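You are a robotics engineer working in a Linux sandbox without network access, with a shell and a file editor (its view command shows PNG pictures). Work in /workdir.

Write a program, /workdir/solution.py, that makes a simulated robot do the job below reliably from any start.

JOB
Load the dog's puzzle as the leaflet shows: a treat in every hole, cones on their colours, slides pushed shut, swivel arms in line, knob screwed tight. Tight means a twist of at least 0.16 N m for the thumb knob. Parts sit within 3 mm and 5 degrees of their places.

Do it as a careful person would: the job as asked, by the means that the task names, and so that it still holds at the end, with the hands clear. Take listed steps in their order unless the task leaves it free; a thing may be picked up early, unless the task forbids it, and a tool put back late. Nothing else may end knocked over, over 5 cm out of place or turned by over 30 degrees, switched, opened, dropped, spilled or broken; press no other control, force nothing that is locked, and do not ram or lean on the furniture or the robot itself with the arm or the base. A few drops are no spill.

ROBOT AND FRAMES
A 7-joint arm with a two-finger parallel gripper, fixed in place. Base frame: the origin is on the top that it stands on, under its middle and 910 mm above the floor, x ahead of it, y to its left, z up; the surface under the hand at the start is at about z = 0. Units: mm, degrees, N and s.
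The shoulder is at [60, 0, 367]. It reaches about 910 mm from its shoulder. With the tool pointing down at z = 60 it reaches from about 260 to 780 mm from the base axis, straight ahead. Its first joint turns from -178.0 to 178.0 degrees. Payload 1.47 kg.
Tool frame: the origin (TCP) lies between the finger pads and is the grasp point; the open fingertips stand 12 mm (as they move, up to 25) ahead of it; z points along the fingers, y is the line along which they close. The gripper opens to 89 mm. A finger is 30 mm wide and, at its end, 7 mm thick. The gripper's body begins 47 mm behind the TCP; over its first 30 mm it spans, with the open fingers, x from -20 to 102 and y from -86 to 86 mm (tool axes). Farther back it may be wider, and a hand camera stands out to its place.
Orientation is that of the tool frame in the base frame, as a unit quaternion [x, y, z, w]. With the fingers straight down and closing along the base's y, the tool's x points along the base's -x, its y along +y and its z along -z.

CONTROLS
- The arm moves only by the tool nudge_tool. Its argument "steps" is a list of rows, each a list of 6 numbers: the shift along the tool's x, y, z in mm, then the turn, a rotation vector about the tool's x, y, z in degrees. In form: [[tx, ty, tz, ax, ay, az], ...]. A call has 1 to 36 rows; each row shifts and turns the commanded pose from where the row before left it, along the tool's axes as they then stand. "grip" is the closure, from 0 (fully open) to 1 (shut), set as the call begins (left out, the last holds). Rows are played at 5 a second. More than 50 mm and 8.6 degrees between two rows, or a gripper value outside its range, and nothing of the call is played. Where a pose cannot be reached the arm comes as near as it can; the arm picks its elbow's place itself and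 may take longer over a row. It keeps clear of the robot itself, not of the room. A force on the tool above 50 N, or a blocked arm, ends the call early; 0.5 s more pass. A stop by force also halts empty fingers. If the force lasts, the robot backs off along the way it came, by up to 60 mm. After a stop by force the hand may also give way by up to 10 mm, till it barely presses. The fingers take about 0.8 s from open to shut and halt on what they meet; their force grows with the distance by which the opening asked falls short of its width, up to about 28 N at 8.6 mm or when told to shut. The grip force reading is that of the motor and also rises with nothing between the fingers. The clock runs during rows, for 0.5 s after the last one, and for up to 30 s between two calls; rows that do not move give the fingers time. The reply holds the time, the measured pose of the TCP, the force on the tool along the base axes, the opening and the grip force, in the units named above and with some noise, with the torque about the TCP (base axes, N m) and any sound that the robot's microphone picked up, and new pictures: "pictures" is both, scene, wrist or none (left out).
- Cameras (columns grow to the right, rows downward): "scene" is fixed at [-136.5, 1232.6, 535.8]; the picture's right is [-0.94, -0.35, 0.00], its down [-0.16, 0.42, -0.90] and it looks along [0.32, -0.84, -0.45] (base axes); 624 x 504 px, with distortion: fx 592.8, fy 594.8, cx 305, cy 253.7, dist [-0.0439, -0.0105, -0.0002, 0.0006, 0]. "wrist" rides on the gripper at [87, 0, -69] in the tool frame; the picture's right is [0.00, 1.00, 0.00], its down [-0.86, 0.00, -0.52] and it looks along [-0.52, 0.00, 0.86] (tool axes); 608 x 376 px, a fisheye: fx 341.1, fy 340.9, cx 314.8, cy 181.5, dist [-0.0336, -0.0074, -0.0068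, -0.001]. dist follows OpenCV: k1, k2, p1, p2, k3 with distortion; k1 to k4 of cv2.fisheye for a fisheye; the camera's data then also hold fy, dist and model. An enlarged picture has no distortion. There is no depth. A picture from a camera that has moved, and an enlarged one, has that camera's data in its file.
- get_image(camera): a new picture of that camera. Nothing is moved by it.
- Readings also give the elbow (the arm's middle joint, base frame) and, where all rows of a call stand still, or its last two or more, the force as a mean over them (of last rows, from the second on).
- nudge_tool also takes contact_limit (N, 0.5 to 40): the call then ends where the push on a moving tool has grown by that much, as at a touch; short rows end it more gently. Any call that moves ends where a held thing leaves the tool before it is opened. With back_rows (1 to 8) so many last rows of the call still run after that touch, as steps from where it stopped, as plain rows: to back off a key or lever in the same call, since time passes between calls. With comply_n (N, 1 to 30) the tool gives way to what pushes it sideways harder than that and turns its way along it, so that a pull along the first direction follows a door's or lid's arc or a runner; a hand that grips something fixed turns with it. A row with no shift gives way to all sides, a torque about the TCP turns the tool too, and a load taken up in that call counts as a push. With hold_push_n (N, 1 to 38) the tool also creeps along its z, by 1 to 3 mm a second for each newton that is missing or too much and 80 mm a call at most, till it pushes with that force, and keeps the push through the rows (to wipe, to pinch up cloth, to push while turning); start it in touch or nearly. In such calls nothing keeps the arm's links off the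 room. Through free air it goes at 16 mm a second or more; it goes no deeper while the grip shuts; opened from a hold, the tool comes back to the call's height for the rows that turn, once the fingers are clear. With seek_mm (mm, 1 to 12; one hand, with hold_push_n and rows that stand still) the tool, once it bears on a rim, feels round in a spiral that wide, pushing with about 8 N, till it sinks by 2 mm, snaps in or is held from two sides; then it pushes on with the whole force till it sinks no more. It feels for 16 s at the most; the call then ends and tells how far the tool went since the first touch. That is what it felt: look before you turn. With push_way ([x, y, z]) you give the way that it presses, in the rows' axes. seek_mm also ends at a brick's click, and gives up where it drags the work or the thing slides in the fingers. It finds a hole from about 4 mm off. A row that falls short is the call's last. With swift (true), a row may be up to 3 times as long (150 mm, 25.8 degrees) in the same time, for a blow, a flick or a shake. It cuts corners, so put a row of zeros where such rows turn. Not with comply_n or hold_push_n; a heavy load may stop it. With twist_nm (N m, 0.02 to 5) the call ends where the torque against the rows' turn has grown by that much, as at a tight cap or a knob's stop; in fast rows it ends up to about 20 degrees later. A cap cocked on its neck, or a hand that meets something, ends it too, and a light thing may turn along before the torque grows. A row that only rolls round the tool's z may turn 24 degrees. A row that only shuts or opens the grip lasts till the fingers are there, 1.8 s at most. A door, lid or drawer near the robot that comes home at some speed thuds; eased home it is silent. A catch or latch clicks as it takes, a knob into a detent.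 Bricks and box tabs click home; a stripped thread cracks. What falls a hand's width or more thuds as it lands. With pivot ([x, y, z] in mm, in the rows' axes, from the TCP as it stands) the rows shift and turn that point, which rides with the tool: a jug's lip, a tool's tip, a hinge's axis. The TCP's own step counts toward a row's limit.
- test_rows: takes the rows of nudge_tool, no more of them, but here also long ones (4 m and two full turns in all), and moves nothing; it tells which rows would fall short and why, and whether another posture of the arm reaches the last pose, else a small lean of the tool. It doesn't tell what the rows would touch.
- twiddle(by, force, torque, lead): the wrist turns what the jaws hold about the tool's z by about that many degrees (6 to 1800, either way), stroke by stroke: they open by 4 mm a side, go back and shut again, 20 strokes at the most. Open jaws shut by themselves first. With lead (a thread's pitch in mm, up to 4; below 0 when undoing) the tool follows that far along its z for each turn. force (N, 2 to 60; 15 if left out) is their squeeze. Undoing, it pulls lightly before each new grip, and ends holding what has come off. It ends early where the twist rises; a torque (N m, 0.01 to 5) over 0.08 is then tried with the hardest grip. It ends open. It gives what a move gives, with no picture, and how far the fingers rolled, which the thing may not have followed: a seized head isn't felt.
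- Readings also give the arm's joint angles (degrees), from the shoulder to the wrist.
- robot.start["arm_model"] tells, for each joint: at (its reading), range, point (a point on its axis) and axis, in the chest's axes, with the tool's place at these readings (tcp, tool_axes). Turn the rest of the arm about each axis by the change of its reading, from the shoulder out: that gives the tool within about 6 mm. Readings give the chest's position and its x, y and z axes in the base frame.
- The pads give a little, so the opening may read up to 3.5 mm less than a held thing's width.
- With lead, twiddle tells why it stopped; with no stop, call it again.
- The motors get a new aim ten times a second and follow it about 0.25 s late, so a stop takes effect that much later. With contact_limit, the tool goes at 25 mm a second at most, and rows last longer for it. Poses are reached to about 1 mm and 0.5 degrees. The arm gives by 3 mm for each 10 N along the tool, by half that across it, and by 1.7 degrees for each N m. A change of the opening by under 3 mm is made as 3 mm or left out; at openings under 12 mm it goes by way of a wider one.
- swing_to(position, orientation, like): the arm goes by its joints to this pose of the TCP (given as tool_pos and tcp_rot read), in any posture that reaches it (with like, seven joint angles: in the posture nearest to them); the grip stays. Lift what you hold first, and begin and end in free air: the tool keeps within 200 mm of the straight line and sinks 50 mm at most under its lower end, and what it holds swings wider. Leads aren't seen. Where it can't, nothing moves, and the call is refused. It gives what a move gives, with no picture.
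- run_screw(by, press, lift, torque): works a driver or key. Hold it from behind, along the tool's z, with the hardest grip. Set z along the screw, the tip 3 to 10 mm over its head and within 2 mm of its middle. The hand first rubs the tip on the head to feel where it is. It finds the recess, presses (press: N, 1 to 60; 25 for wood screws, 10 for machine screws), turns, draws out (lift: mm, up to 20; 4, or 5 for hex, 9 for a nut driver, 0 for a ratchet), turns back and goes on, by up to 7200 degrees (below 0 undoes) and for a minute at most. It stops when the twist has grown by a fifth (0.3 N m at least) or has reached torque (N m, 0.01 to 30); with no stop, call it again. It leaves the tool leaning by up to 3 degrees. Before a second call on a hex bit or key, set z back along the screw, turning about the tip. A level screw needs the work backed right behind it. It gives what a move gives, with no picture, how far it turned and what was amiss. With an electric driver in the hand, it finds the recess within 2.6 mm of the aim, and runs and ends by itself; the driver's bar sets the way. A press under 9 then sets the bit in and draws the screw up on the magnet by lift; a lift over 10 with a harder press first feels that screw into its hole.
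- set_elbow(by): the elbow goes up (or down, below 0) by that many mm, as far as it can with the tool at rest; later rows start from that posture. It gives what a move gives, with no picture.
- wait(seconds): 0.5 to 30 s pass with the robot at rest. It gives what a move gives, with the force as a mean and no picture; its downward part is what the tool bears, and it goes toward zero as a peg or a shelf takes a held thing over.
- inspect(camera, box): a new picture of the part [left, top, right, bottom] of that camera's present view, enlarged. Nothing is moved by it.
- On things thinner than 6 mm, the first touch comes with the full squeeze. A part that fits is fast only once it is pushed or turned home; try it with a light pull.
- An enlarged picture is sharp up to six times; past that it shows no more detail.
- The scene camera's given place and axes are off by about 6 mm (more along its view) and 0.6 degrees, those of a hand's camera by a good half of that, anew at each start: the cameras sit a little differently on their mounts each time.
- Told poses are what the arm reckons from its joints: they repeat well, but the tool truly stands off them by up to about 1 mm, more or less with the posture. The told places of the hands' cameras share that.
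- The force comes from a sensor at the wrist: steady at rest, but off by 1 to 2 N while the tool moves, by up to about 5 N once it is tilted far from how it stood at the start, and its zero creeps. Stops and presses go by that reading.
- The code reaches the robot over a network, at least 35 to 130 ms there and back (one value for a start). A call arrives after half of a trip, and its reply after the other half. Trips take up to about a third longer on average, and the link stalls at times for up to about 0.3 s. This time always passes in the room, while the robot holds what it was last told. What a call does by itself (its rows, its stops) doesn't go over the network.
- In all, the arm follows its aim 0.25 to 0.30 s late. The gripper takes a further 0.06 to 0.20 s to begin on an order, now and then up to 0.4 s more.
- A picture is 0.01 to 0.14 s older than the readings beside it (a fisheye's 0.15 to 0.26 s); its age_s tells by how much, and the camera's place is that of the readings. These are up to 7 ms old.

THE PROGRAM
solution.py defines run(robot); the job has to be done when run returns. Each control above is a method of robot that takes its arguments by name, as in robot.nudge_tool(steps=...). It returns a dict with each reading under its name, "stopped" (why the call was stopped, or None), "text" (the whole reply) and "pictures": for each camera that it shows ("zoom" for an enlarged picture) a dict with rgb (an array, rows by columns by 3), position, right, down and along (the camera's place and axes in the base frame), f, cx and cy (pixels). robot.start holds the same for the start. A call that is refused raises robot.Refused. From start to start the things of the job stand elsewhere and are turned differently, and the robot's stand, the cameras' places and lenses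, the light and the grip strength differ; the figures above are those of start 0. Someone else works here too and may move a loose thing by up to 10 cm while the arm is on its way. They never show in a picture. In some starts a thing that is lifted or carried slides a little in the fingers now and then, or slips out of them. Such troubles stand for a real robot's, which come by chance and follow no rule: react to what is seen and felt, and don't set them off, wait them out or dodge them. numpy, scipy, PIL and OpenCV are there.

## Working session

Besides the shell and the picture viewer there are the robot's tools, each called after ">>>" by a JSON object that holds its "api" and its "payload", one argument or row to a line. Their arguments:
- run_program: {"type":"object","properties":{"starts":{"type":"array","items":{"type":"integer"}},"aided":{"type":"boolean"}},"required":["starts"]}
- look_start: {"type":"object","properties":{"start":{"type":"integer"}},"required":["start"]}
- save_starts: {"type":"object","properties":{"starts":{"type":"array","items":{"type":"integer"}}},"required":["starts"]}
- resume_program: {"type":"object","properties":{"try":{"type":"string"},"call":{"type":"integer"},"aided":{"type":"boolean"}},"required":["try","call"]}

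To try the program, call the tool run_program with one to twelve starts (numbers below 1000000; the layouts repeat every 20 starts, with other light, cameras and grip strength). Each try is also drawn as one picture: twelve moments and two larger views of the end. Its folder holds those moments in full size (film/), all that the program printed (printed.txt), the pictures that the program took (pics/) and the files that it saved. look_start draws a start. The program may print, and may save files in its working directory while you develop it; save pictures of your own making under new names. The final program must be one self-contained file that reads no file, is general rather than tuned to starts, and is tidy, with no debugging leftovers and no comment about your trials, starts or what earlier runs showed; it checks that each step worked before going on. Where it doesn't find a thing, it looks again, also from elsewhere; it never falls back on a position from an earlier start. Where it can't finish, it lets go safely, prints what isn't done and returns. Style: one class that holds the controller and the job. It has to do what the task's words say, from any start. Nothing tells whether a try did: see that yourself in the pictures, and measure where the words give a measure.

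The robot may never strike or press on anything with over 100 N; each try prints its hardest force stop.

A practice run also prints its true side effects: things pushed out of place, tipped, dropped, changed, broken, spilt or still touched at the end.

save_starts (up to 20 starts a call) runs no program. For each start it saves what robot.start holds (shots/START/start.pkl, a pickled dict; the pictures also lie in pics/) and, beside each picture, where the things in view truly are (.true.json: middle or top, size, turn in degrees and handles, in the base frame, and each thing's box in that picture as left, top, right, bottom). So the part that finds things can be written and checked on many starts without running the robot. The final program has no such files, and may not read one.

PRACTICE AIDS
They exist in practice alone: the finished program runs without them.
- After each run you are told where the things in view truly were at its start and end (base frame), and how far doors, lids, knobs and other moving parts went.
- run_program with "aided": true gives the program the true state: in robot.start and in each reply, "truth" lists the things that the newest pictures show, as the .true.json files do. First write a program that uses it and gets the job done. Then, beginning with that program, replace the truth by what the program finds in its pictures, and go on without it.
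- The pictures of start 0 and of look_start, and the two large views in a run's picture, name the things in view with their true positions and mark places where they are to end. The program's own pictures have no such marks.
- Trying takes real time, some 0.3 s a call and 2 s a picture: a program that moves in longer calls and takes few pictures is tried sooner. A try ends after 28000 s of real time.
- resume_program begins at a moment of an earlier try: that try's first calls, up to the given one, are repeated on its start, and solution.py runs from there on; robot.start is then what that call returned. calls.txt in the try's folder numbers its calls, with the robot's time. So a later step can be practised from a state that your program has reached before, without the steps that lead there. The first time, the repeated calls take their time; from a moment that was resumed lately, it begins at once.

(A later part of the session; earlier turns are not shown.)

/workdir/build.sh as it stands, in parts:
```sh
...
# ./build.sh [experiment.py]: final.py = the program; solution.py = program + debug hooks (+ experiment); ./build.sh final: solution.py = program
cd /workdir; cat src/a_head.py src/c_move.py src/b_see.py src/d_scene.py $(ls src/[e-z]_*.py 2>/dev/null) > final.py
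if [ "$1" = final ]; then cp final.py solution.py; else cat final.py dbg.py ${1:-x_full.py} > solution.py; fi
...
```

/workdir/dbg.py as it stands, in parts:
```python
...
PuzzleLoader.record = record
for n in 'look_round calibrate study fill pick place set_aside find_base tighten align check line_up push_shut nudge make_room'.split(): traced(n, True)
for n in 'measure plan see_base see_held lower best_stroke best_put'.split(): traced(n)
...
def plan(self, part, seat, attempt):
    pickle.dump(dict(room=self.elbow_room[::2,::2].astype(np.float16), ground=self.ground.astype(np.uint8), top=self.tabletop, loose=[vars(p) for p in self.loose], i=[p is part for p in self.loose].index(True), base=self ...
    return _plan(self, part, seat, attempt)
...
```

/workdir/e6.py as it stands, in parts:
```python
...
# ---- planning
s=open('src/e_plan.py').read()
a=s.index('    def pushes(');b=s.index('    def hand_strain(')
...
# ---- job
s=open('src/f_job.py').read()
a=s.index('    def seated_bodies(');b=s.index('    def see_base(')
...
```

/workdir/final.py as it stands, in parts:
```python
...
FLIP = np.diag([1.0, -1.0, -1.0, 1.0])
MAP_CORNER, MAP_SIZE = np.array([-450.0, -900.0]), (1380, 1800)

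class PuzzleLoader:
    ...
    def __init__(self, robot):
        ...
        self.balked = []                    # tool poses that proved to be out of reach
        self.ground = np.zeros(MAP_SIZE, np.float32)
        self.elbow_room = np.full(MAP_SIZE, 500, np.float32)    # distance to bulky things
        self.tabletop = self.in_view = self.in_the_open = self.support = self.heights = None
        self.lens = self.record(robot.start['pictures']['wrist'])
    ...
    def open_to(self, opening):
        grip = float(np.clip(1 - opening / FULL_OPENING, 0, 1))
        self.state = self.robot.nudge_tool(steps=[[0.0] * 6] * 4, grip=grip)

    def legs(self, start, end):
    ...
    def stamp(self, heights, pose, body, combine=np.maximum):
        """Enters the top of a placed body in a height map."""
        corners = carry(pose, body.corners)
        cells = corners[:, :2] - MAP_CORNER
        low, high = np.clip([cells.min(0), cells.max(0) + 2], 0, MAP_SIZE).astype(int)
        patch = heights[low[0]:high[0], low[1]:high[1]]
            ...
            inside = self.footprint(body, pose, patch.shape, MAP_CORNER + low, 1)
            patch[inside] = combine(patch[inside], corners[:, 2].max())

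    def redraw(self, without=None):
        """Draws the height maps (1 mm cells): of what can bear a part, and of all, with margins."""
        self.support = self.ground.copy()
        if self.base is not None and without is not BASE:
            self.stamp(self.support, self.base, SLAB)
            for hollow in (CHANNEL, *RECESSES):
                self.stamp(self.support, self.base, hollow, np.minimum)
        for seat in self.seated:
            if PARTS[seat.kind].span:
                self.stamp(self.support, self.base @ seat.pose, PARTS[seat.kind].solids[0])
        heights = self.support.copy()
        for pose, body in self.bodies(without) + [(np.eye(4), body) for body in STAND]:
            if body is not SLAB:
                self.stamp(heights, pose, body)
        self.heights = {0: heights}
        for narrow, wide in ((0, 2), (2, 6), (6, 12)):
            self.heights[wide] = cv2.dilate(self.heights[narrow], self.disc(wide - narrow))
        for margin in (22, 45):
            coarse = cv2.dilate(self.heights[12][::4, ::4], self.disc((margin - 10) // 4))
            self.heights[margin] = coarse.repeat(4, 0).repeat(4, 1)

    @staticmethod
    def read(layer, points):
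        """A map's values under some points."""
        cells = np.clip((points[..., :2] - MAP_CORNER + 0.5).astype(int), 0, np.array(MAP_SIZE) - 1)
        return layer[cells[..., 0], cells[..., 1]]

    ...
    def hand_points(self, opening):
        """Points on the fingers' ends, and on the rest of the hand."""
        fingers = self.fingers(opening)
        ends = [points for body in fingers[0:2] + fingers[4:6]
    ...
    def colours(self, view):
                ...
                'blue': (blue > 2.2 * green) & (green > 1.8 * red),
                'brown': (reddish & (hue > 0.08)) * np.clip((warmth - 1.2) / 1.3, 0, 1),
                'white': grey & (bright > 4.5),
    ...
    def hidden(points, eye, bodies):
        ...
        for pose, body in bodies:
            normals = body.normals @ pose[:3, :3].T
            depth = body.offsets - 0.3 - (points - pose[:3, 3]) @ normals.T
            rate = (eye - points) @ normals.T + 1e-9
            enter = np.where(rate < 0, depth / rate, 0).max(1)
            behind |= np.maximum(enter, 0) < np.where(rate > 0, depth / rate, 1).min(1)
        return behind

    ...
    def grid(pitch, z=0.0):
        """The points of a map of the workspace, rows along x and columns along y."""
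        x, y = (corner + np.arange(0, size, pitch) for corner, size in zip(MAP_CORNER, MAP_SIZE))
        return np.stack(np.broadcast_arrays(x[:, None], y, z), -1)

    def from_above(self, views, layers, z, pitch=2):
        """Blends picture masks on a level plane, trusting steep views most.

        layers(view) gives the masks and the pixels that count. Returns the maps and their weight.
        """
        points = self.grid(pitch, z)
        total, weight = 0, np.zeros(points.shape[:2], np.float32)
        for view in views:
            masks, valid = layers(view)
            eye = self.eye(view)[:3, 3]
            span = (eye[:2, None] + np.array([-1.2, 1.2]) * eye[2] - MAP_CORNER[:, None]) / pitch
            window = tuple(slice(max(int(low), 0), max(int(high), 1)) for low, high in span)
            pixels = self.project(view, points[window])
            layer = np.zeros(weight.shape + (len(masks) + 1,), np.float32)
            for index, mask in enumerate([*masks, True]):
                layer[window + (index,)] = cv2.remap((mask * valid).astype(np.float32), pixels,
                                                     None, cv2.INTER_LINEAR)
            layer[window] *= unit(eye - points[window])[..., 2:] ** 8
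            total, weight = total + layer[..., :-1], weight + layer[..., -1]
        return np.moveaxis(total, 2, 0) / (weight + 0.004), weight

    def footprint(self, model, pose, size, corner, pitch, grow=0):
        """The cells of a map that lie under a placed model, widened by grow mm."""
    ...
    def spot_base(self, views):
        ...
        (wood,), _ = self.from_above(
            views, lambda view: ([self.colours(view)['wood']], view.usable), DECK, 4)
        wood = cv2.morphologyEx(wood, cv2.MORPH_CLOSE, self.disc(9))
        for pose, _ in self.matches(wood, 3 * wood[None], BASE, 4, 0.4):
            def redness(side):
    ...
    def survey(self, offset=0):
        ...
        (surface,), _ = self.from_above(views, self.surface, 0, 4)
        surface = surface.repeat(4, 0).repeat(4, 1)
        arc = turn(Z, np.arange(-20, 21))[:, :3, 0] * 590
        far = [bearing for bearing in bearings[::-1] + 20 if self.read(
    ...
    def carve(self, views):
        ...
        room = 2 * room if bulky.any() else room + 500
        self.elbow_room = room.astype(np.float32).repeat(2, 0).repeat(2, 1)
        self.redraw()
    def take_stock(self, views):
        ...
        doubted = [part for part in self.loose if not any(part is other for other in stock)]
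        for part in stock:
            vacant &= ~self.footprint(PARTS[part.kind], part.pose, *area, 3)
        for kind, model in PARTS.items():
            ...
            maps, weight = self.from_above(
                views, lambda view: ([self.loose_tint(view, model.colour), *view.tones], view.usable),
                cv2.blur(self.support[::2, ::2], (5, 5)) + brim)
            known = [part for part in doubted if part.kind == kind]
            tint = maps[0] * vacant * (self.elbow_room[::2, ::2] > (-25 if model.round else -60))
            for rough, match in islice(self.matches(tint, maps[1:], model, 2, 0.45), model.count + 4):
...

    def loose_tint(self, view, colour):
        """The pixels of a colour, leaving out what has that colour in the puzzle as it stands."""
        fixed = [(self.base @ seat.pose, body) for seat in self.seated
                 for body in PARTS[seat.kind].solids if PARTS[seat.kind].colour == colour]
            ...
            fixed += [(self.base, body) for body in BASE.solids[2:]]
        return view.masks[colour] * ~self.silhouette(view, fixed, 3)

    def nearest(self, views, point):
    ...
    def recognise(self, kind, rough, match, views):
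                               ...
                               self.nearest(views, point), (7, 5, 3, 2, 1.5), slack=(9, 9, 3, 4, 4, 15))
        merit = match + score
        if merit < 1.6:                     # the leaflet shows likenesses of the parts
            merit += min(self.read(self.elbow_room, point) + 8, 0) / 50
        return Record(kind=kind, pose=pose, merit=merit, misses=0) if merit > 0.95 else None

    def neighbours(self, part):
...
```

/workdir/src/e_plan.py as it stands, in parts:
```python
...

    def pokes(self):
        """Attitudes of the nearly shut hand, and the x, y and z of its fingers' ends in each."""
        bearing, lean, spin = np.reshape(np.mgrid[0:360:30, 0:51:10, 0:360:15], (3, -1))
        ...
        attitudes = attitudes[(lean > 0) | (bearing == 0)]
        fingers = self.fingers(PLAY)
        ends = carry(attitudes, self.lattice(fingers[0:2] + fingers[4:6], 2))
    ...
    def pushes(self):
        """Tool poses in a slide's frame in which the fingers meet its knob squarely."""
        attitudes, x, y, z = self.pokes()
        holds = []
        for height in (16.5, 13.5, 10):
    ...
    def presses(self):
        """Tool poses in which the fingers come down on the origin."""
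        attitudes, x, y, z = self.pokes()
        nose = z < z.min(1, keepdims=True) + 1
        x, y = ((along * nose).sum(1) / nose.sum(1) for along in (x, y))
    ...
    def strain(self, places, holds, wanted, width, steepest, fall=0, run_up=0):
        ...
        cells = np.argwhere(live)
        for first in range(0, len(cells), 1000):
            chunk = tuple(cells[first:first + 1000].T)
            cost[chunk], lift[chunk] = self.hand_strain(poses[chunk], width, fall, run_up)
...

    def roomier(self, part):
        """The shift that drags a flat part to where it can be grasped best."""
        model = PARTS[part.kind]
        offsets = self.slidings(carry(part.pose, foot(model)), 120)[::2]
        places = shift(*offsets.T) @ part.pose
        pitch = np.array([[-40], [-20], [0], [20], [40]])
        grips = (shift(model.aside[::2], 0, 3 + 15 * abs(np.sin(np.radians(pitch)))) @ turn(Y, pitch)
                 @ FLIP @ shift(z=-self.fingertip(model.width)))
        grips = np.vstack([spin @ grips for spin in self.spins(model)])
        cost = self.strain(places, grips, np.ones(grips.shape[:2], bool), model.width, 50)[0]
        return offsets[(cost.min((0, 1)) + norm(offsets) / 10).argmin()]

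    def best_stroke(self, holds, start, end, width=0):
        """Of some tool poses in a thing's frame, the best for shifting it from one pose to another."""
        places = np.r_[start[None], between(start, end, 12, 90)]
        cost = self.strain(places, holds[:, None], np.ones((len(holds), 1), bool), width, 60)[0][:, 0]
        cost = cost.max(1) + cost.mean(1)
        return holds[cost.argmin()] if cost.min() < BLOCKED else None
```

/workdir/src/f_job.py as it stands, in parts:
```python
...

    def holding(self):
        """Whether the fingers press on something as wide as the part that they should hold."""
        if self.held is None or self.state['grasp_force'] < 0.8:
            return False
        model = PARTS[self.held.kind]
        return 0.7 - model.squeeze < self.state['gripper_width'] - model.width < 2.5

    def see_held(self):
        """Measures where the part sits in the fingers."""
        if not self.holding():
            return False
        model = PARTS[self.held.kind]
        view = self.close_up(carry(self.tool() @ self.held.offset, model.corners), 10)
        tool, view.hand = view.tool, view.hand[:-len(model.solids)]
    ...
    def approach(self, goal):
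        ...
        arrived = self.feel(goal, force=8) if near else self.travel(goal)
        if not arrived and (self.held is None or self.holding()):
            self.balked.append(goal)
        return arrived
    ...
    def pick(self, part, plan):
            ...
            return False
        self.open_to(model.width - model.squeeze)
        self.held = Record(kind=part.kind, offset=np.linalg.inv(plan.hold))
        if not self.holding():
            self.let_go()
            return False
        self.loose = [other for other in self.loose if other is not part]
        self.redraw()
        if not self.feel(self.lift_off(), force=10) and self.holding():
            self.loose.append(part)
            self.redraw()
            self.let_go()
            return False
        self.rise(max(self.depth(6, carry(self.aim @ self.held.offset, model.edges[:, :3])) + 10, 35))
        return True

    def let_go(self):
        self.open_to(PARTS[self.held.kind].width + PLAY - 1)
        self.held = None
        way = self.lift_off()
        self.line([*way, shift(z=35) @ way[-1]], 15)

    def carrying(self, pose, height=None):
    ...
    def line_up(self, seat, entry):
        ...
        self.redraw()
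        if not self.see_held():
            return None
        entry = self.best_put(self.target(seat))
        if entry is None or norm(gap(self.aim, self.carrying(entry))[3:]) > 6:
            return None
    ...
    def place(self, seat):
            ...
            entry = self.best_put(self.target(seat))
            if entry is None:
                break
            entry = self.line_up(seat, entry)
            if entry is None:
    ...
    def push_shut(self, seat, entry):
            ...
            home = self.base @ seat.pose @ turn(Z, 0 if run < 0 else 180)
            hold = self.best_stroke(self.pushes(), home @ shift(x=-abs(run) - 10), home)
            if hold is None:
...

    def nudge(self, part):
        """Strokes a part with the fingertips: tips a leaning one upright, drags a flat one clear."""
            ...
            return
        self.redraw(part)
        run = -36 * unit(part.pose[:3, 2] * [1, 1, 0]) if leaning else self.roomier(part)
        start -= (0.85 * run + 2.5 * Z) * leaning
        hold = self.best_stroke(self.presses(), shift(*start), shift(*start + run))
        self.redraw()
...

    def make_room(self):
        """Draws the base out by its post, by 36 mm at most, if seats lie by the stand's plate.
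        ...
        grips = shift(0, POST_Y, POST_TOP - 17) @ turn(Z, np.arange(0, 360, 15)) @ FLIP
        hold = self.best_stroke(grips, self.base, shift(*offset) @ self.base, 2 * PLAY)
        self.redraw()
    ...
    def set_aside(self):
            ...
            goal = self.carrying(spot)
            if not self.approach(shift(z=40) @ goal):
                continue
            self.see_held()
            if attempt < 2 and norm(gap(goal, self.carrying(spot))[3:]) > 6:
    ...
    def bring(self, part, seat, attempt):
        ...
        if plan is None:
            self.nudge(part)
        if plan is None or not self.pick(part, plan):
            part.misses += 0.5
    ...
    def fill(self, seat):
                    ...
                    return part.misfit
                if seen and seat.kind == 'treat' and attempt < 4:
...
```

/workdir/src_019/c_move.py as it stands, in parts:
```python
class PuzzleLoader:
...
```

```bash
cd /workdir && cp -r src src_028 && cat > e11.py <<'E'
from ed import sub
# memory
sub('e', 'range(0, len(cells), 1000)', 'range(0, len(cells), 250)', 'cells[first:first + 1000]', 'cells[first:first + 250]')
sub('d', '''            self.colours(view)
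            view.tones = list(np.moveaxis(np.sqrt(view.rgb + np.float32(2)), 2, 0))
''', '''            self.colours(view)
''', '''                views, lambda view: ([self.loose_tint(view, model.colour), *view.tones], view.usable),
''', '''                views, lambda view: (self.loose_layers(view, model.colour), view.usable),
''', '''    def loose_tint(self, view, colour):
        """The pixels of a colour, leaving out what has that colour in the puzzle as it stands."""
''', '''    def loose_layers(self, view, colour):
        """The pixels of a colour, less those of the puzzle as it stands, and the picture's tones."""
''', '''        return view.masks[colour] * ~self.silhouette(view, fixed, 3)
''', '''        return [view.masks[colour] * ~self.silhouette(view, fixed, 3),
                *np.moveaxis(np.sqrt(view.rgb + np.float32(2)), 2, 0)]
''', '''        merit = match + score
''', '''        merit = match + score - 0.2 * (self.read(self.support, point) > MAT_HEIGHT)
''')
sub('b', "np.clip((warmth - 1.2) / 1.3, 0, 1),", "np.float16(np.clip((warmth - 1.2) / 1.3, 0, 1)),")
# exact tops
sub('c', '''        """Enters the top of a placed body in a height map."""
        corners = carry(pose, body.corners)
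        cells = corners[:, :2] - MAP_CORNER
''', '''        """Enters the upper surface of a placed body in a height map."""
        cells = carry(pose, body.corners)[:, :2] - MAP_CORNER
''', '''            patch[inside] = combine(patch[inside], corners[:, 2].max())
''', '''            normals = body.normals @ pose[:3, :3].T
            upper = normals[:, 2] > 0.2
            spots = np.argwhere(inside) + low + MAP_CORNER - pose[:2, 3]
            tops = (body.offsets[upper] - spots @ normals[upper, :2].T) / normals[upper, 2]
            patch[inside] = combine(patch[inside], pose[2, 3] + tops.min(1))
''', "steps=[[0.0] * 6] * 4, grip=grip)\n", "steps=[[0.0] * 6], grip=grip)\n        self.settle()\n")
# strokes
s = open('src/e_plan.py').read()
a, b = s.index('    def roomier'), s.index('    def best_stroke')
s = s[:a] + '''    def roomier(self, part):
        """The level shift that takes a part to where there is more room round it."""
        points = carry(part.pose, PARTS[part.kind].edges[::2, :3])
        floor = points[:, 2].min()
        points += 2 * unit(self.middle(part) - points)
        points[:, 2] = floor + 5
        offsets = self.slidings(points, 100)
        points = points + offsets[:, None]
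        cost = (norm(offsets) / 5 + np.maximum(45 - self.clearance(points), 0)
                + self.crowding(points, 60) + 40 * (self.read(self.support, points) < floor - 4).mean(1))
        for margin in (6, 12, 22, 45):
            cost += 15 * (self.read(self.heights[margin], points) > floor + 5).mean(1)
        return offsets[cost.argmin()]

''' + s[b:]
open('src/e_plan.py', 'w').write(s)
sub('e', '''    def pokes(self):
        """Attitudes of the nearly shut hand, and''', '''    def pokes(self, opening):
        """Attitudes of the empty hand, and''', "fingers = self.fingers(PLAY)", "fingers = self.fingers(opening)",
    '''        attitudes, x, y, z = self.pokes()
        holds''', '''        attitudes, x, y, z = self.pokes(PLAY)
        holds''', '''        """Tool poses in which the fingers come down on the origin."""
        attitudes, x, y, z = self.pokes()
''', '''        """Tool poses in which the shut fingers come down on the origin."""
        attitudes, x, y, z = self.pokes(0)
''', "def best_stroke(self, holds, start, end, width=0):", "def best_stroke(self, holds, start, end, opening):",
 "np.ones((len(holds), 1), bool), width, 60)[0][:, 0]", "np.ones((len(holds), 1), bool),\n                           opening - PLAY, 60)[0][:, 0]")
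s = open('src/f_job.py').read()
a, b = s.index('    def nudge'), s.index('    def make_room')
s = s[:a] + '''    def stroke(self, part, start, run, press):
        """Draws the shut fingertips along a level line past a part, pressing down with a force."""
        self.redraw(part)
        hold = self.best_stroke(self.presses(), shift(*start), shift(*start + run), 0)
        self.redraw()
        self.open_to(0)
        if hold is not None and self.approach(shift(*start + 30 * Z) @ hold):
            self.trim(self.aim)
            if self.lower(shift(*start) @ hold):
                if press:
                    way = dict(hold_push_n=press, push_way=(-self.aim[2, :3]).tolist())
                    self.state = self.robot.nudge_tool(steps=[[0.0] * 6] * 5, **way)
                    self.aim = self.tool()
                    self.line(shift(*run) @ self.aim, max(norm(run) / 30, 1), **way)
                    self.aim = self.tool()
                else:
                    self.feel(shift(*run) @ self.aim, 3, 4)
            self.rise(40)

    def drag(self, part, run):
        """Drags a part by a level shift with the fingertips on its top."""
        corners = carry(part.pose, PARTS[part.kind].corners)
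        start = corners[corners[:, 2] > corners[:, 2].max() - 1.5].mean(0)
        if norm(run) > 1:
            self.stroke(part, start + 1.5 * Z, run, 3)
            part.pose = shift(*run) @ part.pose

    def coax(self, part, seat):
        """Helps a treat that sits askew into its hole: drags it off the rim, or tips it upright."""
        middle, axis = self.middle(part), part.pose[:3, 2]
        inward = ((self.base @ seat.pose)[:3, 3] - middle) * [1, 1, 0]
        if abs(axis[2]) > 0.85:
            self.drag(part, inward + 2 * unit(inward))
        else:
            way = -np.sign(axis[2] if abs(axis[2]) > 0.3 else -axis @ inward) * unit(axis * [1, 1, 0])
            top = carry(part.pose, PARTS[part.kind].corners)[:, 2].max()
            self.stroke(part, np.r_[middle[:2], top - 2.5] - 30 * way, 32 * way, 0)

''' + s[b:]
open('src/f_job.py', 'w').write(s)
sub('f', "home @ shift(x=-abs(run) - 10), home)", "home @ shift(x=-abs(run) - 10), home, PLAY)",
 "shift(*offset) @ self.base, 2 * PLAY)", "shift(*offset) @ self.base, 3 * PLAY)",
 '''            self.nudge(part)
        if plan is None or''', '''            self.redraw(part)
            self.drag(part, self.roomier(part))
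            self.redraw()
        if plan is None or''',
 '''                if seen and seat.kind == 'treat' and attempt < 4:
                    self.nudge(part)
                    continue
                self.strays.add(seat.kind)
                if seen:
                    self.loose.append(part)
                elif released:
                    self.look_round(0)
''', '''                self.strays.add(seat.kind)
                if seen:
                    self.loose.append(part)
                    if seat.kind == 'treat' and self.plan(part, seat, 0) is None:
                        self.coax(part, seat)
                        continue
                elif released:
                    self.look_round(0)
''',
 '''    def holding(self):
        """Whether the fingers press on something as wide as the part that they should hold."""
        if self.held is None or self.state['grasp_force'] < 0.8:
            return False
        model = PARTS[self.held.kind]
        return 0.7 - model.squeeze < self.state['gripper_width'] - model.width < 2.5

    def see_held(self):
        """Measures where the part sits in the fingers."""
        if not self.holding():
            return False
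''', '''    def gripping(self, model):
        """Whether the fingers press on something as wide as a part."""
        return self.state['grasp_force'] > 1.3 and -4 < self.state['gripper_width'] - model.width < 2.5

    def holding(self):
        """Whether a part is still in the hand: by the feel of the grip or else by a look."""
        if self.held and not (self.gripping(PARTS[self.held.kind]) or self.see_held()):
            self.held = None
        return self.held is not None

    def see_held(self):
        """Measures where the part sits in the fingers."""
''', '''        if not arrived and (self.held is None or self.holding()):
''', '''        if not arrived and (self.held is None or self.gripping(PARTS[self.held.kind])):
''', '''        self.open_to(model.width - model.squeeze)
        self.held = Record(kind=part.kind, offset=np.linalg.inv(plan.hold))
        if not self.holding():
            self.let_go()
            return False
''', '''        for extra in (0, 1.2, 1.2):
            self.open_to(model.width - model.squeeze - extra)
            if self.gripping(model):
                break
            self.open_to(model.width + PLAY)
        else:
            self.line(hover @ pose @ entry, 15)
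            return False
        self.held = Record(kind=part.kind, offset=np.linalg.inv(plan.hold))
''', '''        if not self.feel(self.lift_off(), force=10) and self.holding():
            self.loose.append(part)
            self.redraw()
            self.let_go()
            return False
''', '''        if not any(self.feel(self.lift_off(), force=10) for _ in range(2)):
            self.loose.append(part)
            self.redraw()
            self.let_go()
            return False
''', '''        if not self.see_held():
            return None
        entry''', '''        if not (self.holding() and self.see_held()):
            return None
        entry''', '''            self.see_held()
            if not self.holding():
                break
            spot''', '''            if not self.holding():
                break
            self.see_held()
            spot''', '''            if not self.approach(shift(z=40) @ goal):
                continue
''', '''            if not (self.approach(shift(z=40) @ goal) and self.holding()):
                continue
''', '''            if entry is None:
                break
            entry = self.line_up''', '''            if entry is None:
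                break
            entry = self.line_up''', '''        self.held = None
        return True

    def fill''', '''        return True

    def fill''')
E
python e11.py && sed -i "s/ nudge make_room/ drag coax make_room/" dbg.py && sed -i "s/s.startswith('>nudge'): ev.append('NUDGE')/s.startswith(('>drag','>coax')): ev.append(s[1:5].upper())/" sum.py && ./build.sh && python t39.py | awk '{print $1,$5,$7,$8}' | tr '\n' ';' && sed -n '/    def place/,/    def push_shut/p;/    def seat_down/,/    def pick/p' src/f_job.py | head -5
```

```text
rss0   ;init 89 173 1;views18 101 182 1;spot 170 259 3;chart 209 321 4;stock 313 442 18;freed 226 442 18;plan 129 442 21;viewp 104 442 21;plan 132 442 24;viewp 104 442 25;plan 132 442 26;viewp 104 442 26;    def seat_down(self, seat, entry, seek):
        """Lowers the held part into its seat; once it has entered, it may rub on the way.

        With seek, a part that lands on the rim is led round in a small spiral till it drops in.
        """Traceback (most recent call last):
  File "/workdir/t39.py", line 18, in <module>
    c.best_stroke(c.pushes(),c.base@S[6].pose@shift(x=50),c.base@S[6].pose);m('stroke')
    ~~~~~~~~~~~~~^^^^^^^^^^^^^^^^^^^^^^^^^^^^^^^^^^^^^^^^^^^^^^^^^^^^^^^^^^
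TypeError: PuzzleLoader.best_stroke() missing 1 required positional argument: 'opening'
```

```bash
cd /workdir && cat > e12.py <<'E'
from ed import sub
sub('c', '''        self.ground = np.zeros(MAP_SIZE, np.float32)
        self.elbow_room = np.full(MAP_SIZE, 500, np.float32)    # distance to bulky things
''', '''        self.ground = np.zeros(MAP_SIZE, np.uint8)
        self.elbow_room = np.full(MAP_SIZE // 2, 500, np.float32)   # distance to bulky things
''', '''        self.support = self.ground.copy()
''', '''        heights = self.ground.astype(np.float32)
''', "self.stamp(self.support, self.base, SLAB)", "self.stamp(heights, self.base, SLAB)",
"self.stamp(self.support, self.base, hollow", "self.stamp(heights, self.base, hollow",
"self.stamp(self.support, self.base @ seat.pose", "self.stamp(heights, self.base @ seat.pose",
'''        heights = self.support.copy()
''', '''        self.support, self.heights = heights[::2, ::2].copy(), {}
''', '''        self.heights = {0: heights}
        for narrow, wide in ((0, 2), (2, 6), (6, 12)):
            self.heights[wide] = cv2.dilate(self.heights[narrow], self.disc(wide - narrow))
        for margin in (22, 45):
            coarse = cv2.dilate(self.heights[12][::4, ::4], self.disc((margin - 10) // 4))
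            self.heights[margin] = coarse.repeat(4, 0).repeat(4, 1)
''', '''        for margin, growth, thinning in ((0, 0, 1), (2, 2, 1), (6, 4, 2), (12, 3, 2), (22, 3, 1),
                                         (45, 5, 1)):
            heights = cv2.dilate(heights, self.disc(growth))[::thinning, ::thinning].copy()
            self.heights[margin] = heights
''', '''        """A map's values under some points."""
        cells = np.clip((points[..., :2] - MAP_CORNER + 0.5).astype(int), 0, np.array(MAP_SIZE) - 1)
''', '''        """The values of a map, of any pitch, under some points."""
        cells = (points[..., :2] - MAP_CORNER) * (layer.shape / MAP_SIZE) + 0.5
        cells = np.clip(cells.astype(int), 0, np.subtract(layer.shape, 1))
''', '"""Draws the height maps (1 mm cells): of what can bear a part, and of all, with margins."""', '"""Draws the height maps: of what can bear a part, and of everything, with margins."""')
sub('a', "(1380, 1800)", "np.array([1380, 1800])")
sub('d', "        surface = surface.repeat(4, 0).repeat(4, 1)\n", "",
 "room.astype(np.float32).repeat(2, 0).repeat(2, 1)", "room.astype(np.float32)",
 "cv2.blur(self.support[::2, ::2], (5, 5))", "cv2.blur(self.support, (5, 5))", "(self.elbow_room[::2, ::2] >", "(self.elbow_room >",
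 '''        return Record(kind=kind, pose=pose, merit=merit, misses=0) if merit > 0.95 else None
''', '''        return Record(kind=kind, pose=pose, merit=merit, misses=0) if merit > 0.95 else None
''', '''            for part in stock:
                if part.kind == kind and part.merit > 1.1:''', '''            for view in views:
                view.blurs.clear()
            for part in stock:
                if part.kind == kind and part.merit > 1.1:''')
s = open('src/b_see.py').read()
a, b = s.index("        x, y = (corner + np.arange(0, size, pitch)"), s.index("    def footprint")
s = s[:a] + '''        x, y = (corner + np.arange(0, size, pitch) for corner, size in zip(MAP_CORNER, MAP_SIZE))
        return np.stack(np.broadcast_arrays(*map(np.float32, (x[:, None], y, z))), -1)

    def from_above(self, views, layers, z, pitch=2):
        """Blends picture masks at some height over the map, trusting steep views most.

        layers(view) gives the masks and the pixels that count. Returns the maps and their weight.
        """
        points, sums = self.grid(pitch, z), {}
        for view in views:
            masks, valid = layers(view)
            masks = [(mask * valid).astype(np.float32) for mask in (True, *masks)]
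            eye = self.eye(view)[:3, 3]
            span = (eye[:2, None] + np.array([-1.2, 1.2]) * eye[2] - MAP_CORNER[:, None]) / pitch
            window = tuple(slice(max(int(low), 0), max(int(high), 1)) for low, high in span)
            pixels = self.project(view, points[window])
            steepness = unit(eye - points[window])[..., 2] ** 8
            for index, mask in enumerate(masks):
                total = sums.setdefault(index, np.zeros(points.shape[:2], np.float32))
                total[window] += steepness * cv2.remap(mask, pixels, None, cv2.INTER_LINEAR)
        weight, *totals = sums.values()
        return np.array(totals) / (weight + 0.004), weight

''' + s[b:]
open('src/b_see.py', 'w').write(s)
E
python e12.py && sed -i 's/\.astype(np.float32)\.repeat(2, \?0)\.repeat(2, \?1)/.astype(np.float32)/; s/c.elbow_room\[::2, \?::2\]/c.elbow_room/; s/P\[.ground.\].astype(np.float32)/P["ground"]/' t14.py x_res.py && sed -i 's/self.elbow_room\[::2,::2\]/self.elbow_room/' dbg.py && sed -i 's/c.base@S\[6\].pose);m/c.base@S[6].pose,8);m/' t39.py && ./build.sh && python t39.py | awk '{print $1,$3,$5,$7,$8}' | tr '\n' ';'; grep -n "sums\b" final.py | head -1; grep -n "self.read(self.ground\|self.ground" final.py | cut -c1-120
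```

```text
rss0    ;init 31 39 131 1;views18 46 46 135 1;spot 97 114 213 2;chart 100 144 260 4;stock 100 184 299 16;freed 36 100 299 16;plan 36 73 299 19;viewp 36 49 299 19;plan 36 77 299 23;viewp 36 49 299 23;plan 36 77 299 24;viewp 36 49 299 24;stroke 36 250 438 33;826:        points, sums = self.grid(pitch, z), {}
275:        self.ground = np.zeros(MAP_SIZE, np.uint8)
481:        heights = self.ground.astype(np.float32)
980:        self.ground[:] = 0
982:            cv2.fillConvexPoly(self.ground, outline, MAT_HEIGHT)
1304:        points[:, 2] = self.read(self.ground, points)
1310:            uneven |= self.read(self.ground, ring) != points[:, 2:]
```

```bash
cd /workdir && ls && wc -l src/*.py final.py && cat build.sh && grep -n "def " src/e_plan.py src/f_job.py
```

```text
build.sh
c1.py
c2.py
cmp.py
dbg.py
e1.py
e10.py
e11.py
e12.py
e2.py
e3.py
e4.py
e5.py
e6.py
e7.py
e8.py
e9.py
ed.py
final.py
g1.py
g2.py
he6.pkl
he6b.pkl
he6c.pkl
kin.py
lib.py
m1.py
m2.py
m3.py
meas.py
mk.sh
mkx.sh
mont.py
off.py
pics
refine.py
runs
shots
show.py
solution.py
src
src_013
src_018
src_019
src_028
start0
sum.py
t1.py
t10.py
t11.py
t12.py
t13.py
t14.py
t15.py
t16.py
t17.py
t18.py
t19.py
t2.py
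t20.py
t21.py
t22.py
t23.py
t24.py
t25.py
t26.py
t27.py
t28.py
t29.py
t3.py
t30.py
t31.py
t32.py
t33.py
t34.py
t35.py
t36.py
t37.py
t38.py
t39.py
t4.py
t40.py
t5.py
t6.py
t7.py
t8.py
t9.py
truth.pkl
vis.py
x_full.py
x_res.py
x_seek.py
x_study.py
x_survey.py
x_t.py
x_tmp.py
   258 src/a_head.py
   322 src/b_see.py
   330 src/c_move.py
   273 src/d_scene.py
   216 src/e_plan.py
   507 src/f_job.py
  1906 final.py
  3812 total
#!/bin/bash
# ./build.sh [experiment.py]: final.py = the program; solution.py = program + debug hooks (+ experiment); ./build.sh final: solution.py = program
cd /workdir; cat src/a_head.py src/c_move.py src/b_see.py src/d_scene.py $(ls src/[e-z]_*.py 2>/dev/null) > final.py
if [ "$1" = final ]; then cp final.py solution.py; else cat final.py dbg.py ${1:-x_full.py} > solution.py; fi
python -c "import ast;ast.parse(open('solution.py').read())"
src/e_plan.py:4:    def grasps(self, model):
src/e_plan.py:21:    def pokes(self, opening):
src/e_plan.py:30:    def pushes(self):
src/e_plan.py:42:    def presses(self):
src/e_plan.py:49:    def hand_strain(self, poses, width, fall, run_up):
src/e_plan.py:71:    def arm_strain(self, poses):
src/e_plan.py:83:    def strain(self, places, holds, wanted, width, steepest, fall=0, run_up=0):
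src/e_plan.py:104:    def spins(model):
src/e_plan.py:108:    def target(self, seat):
src/e_plan.py:117:    def spare_target(self, model, pose):
src/e_plan.py:148:    def put_strain(self, target, holds, wanted, model, steepest):
src/e_plan.py:156:    def plan(self, part, seat, attempt):
src/e_plan.py:186:    def best_put(self, target):
src/e_plan.py:196:    def roomier(self, part):
src/e_plan.py:210:    def best_stroke(self, holds, start, end, opening):
src/f_job.py:4:    def gripping(self, model):
src/f_job.py:8:    def holding(self):
src/f_job.py:14:    def see_held(self):
src/f_job.py:33:    def see_base(self):
src/f_job.py:47:    def find_base(self):
src/f_job.py:61:    def see_seat(self, seat):
src/f_job.py:88:    def check(self, seat):
src/f_job.py:113:    def approach(self, goal):
src/f_job.py:122:    def lower(self, goal, press=0.0):
src/f_job.py:128:    def seat_down(self, seat, entry, seek):
src/f_job.py:148:    def pick(self, part, plan):
src/f_job.py:188:    def let_go(self):
src/f_job.py:194:    def carrying(self, pose, height=None):
src/f_job.py:201:    def line_up(self, seat, entry):
src/f_job.py:222:    def place(self, seat):
src/f_job.py:249:    def push_shut(self, seat, entry):
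src/f_job.py:269:    def tighten(self):
src/f_job.py:280:    def stroke(self, part, start, run, press):
src/f_job.py:299:    def drag(self, part, run):
src/f_job.py:307:    def coax(self, part, seat):
src/f_job.py:318:    def make_room(self):
src/f_job.py:353:    def set_aside(self):
src/f_job.py:380:    def abandon(self):
src/f_job.py:388:    def look_round(self, offset):
src/f_job.py:400:    def fetch(self, kind):
src/f_job.py:415:    def bring(self, part, seat, attempt):
src/f_job.py:433:    def fill(self, seat):
src/f_job.py:459:    def align(self, seat):
src/f_job.py:474:    def withdraw(self):
src/f_job.py:480:    def load(self):
src/f_job.py:506:def run(robot):
```

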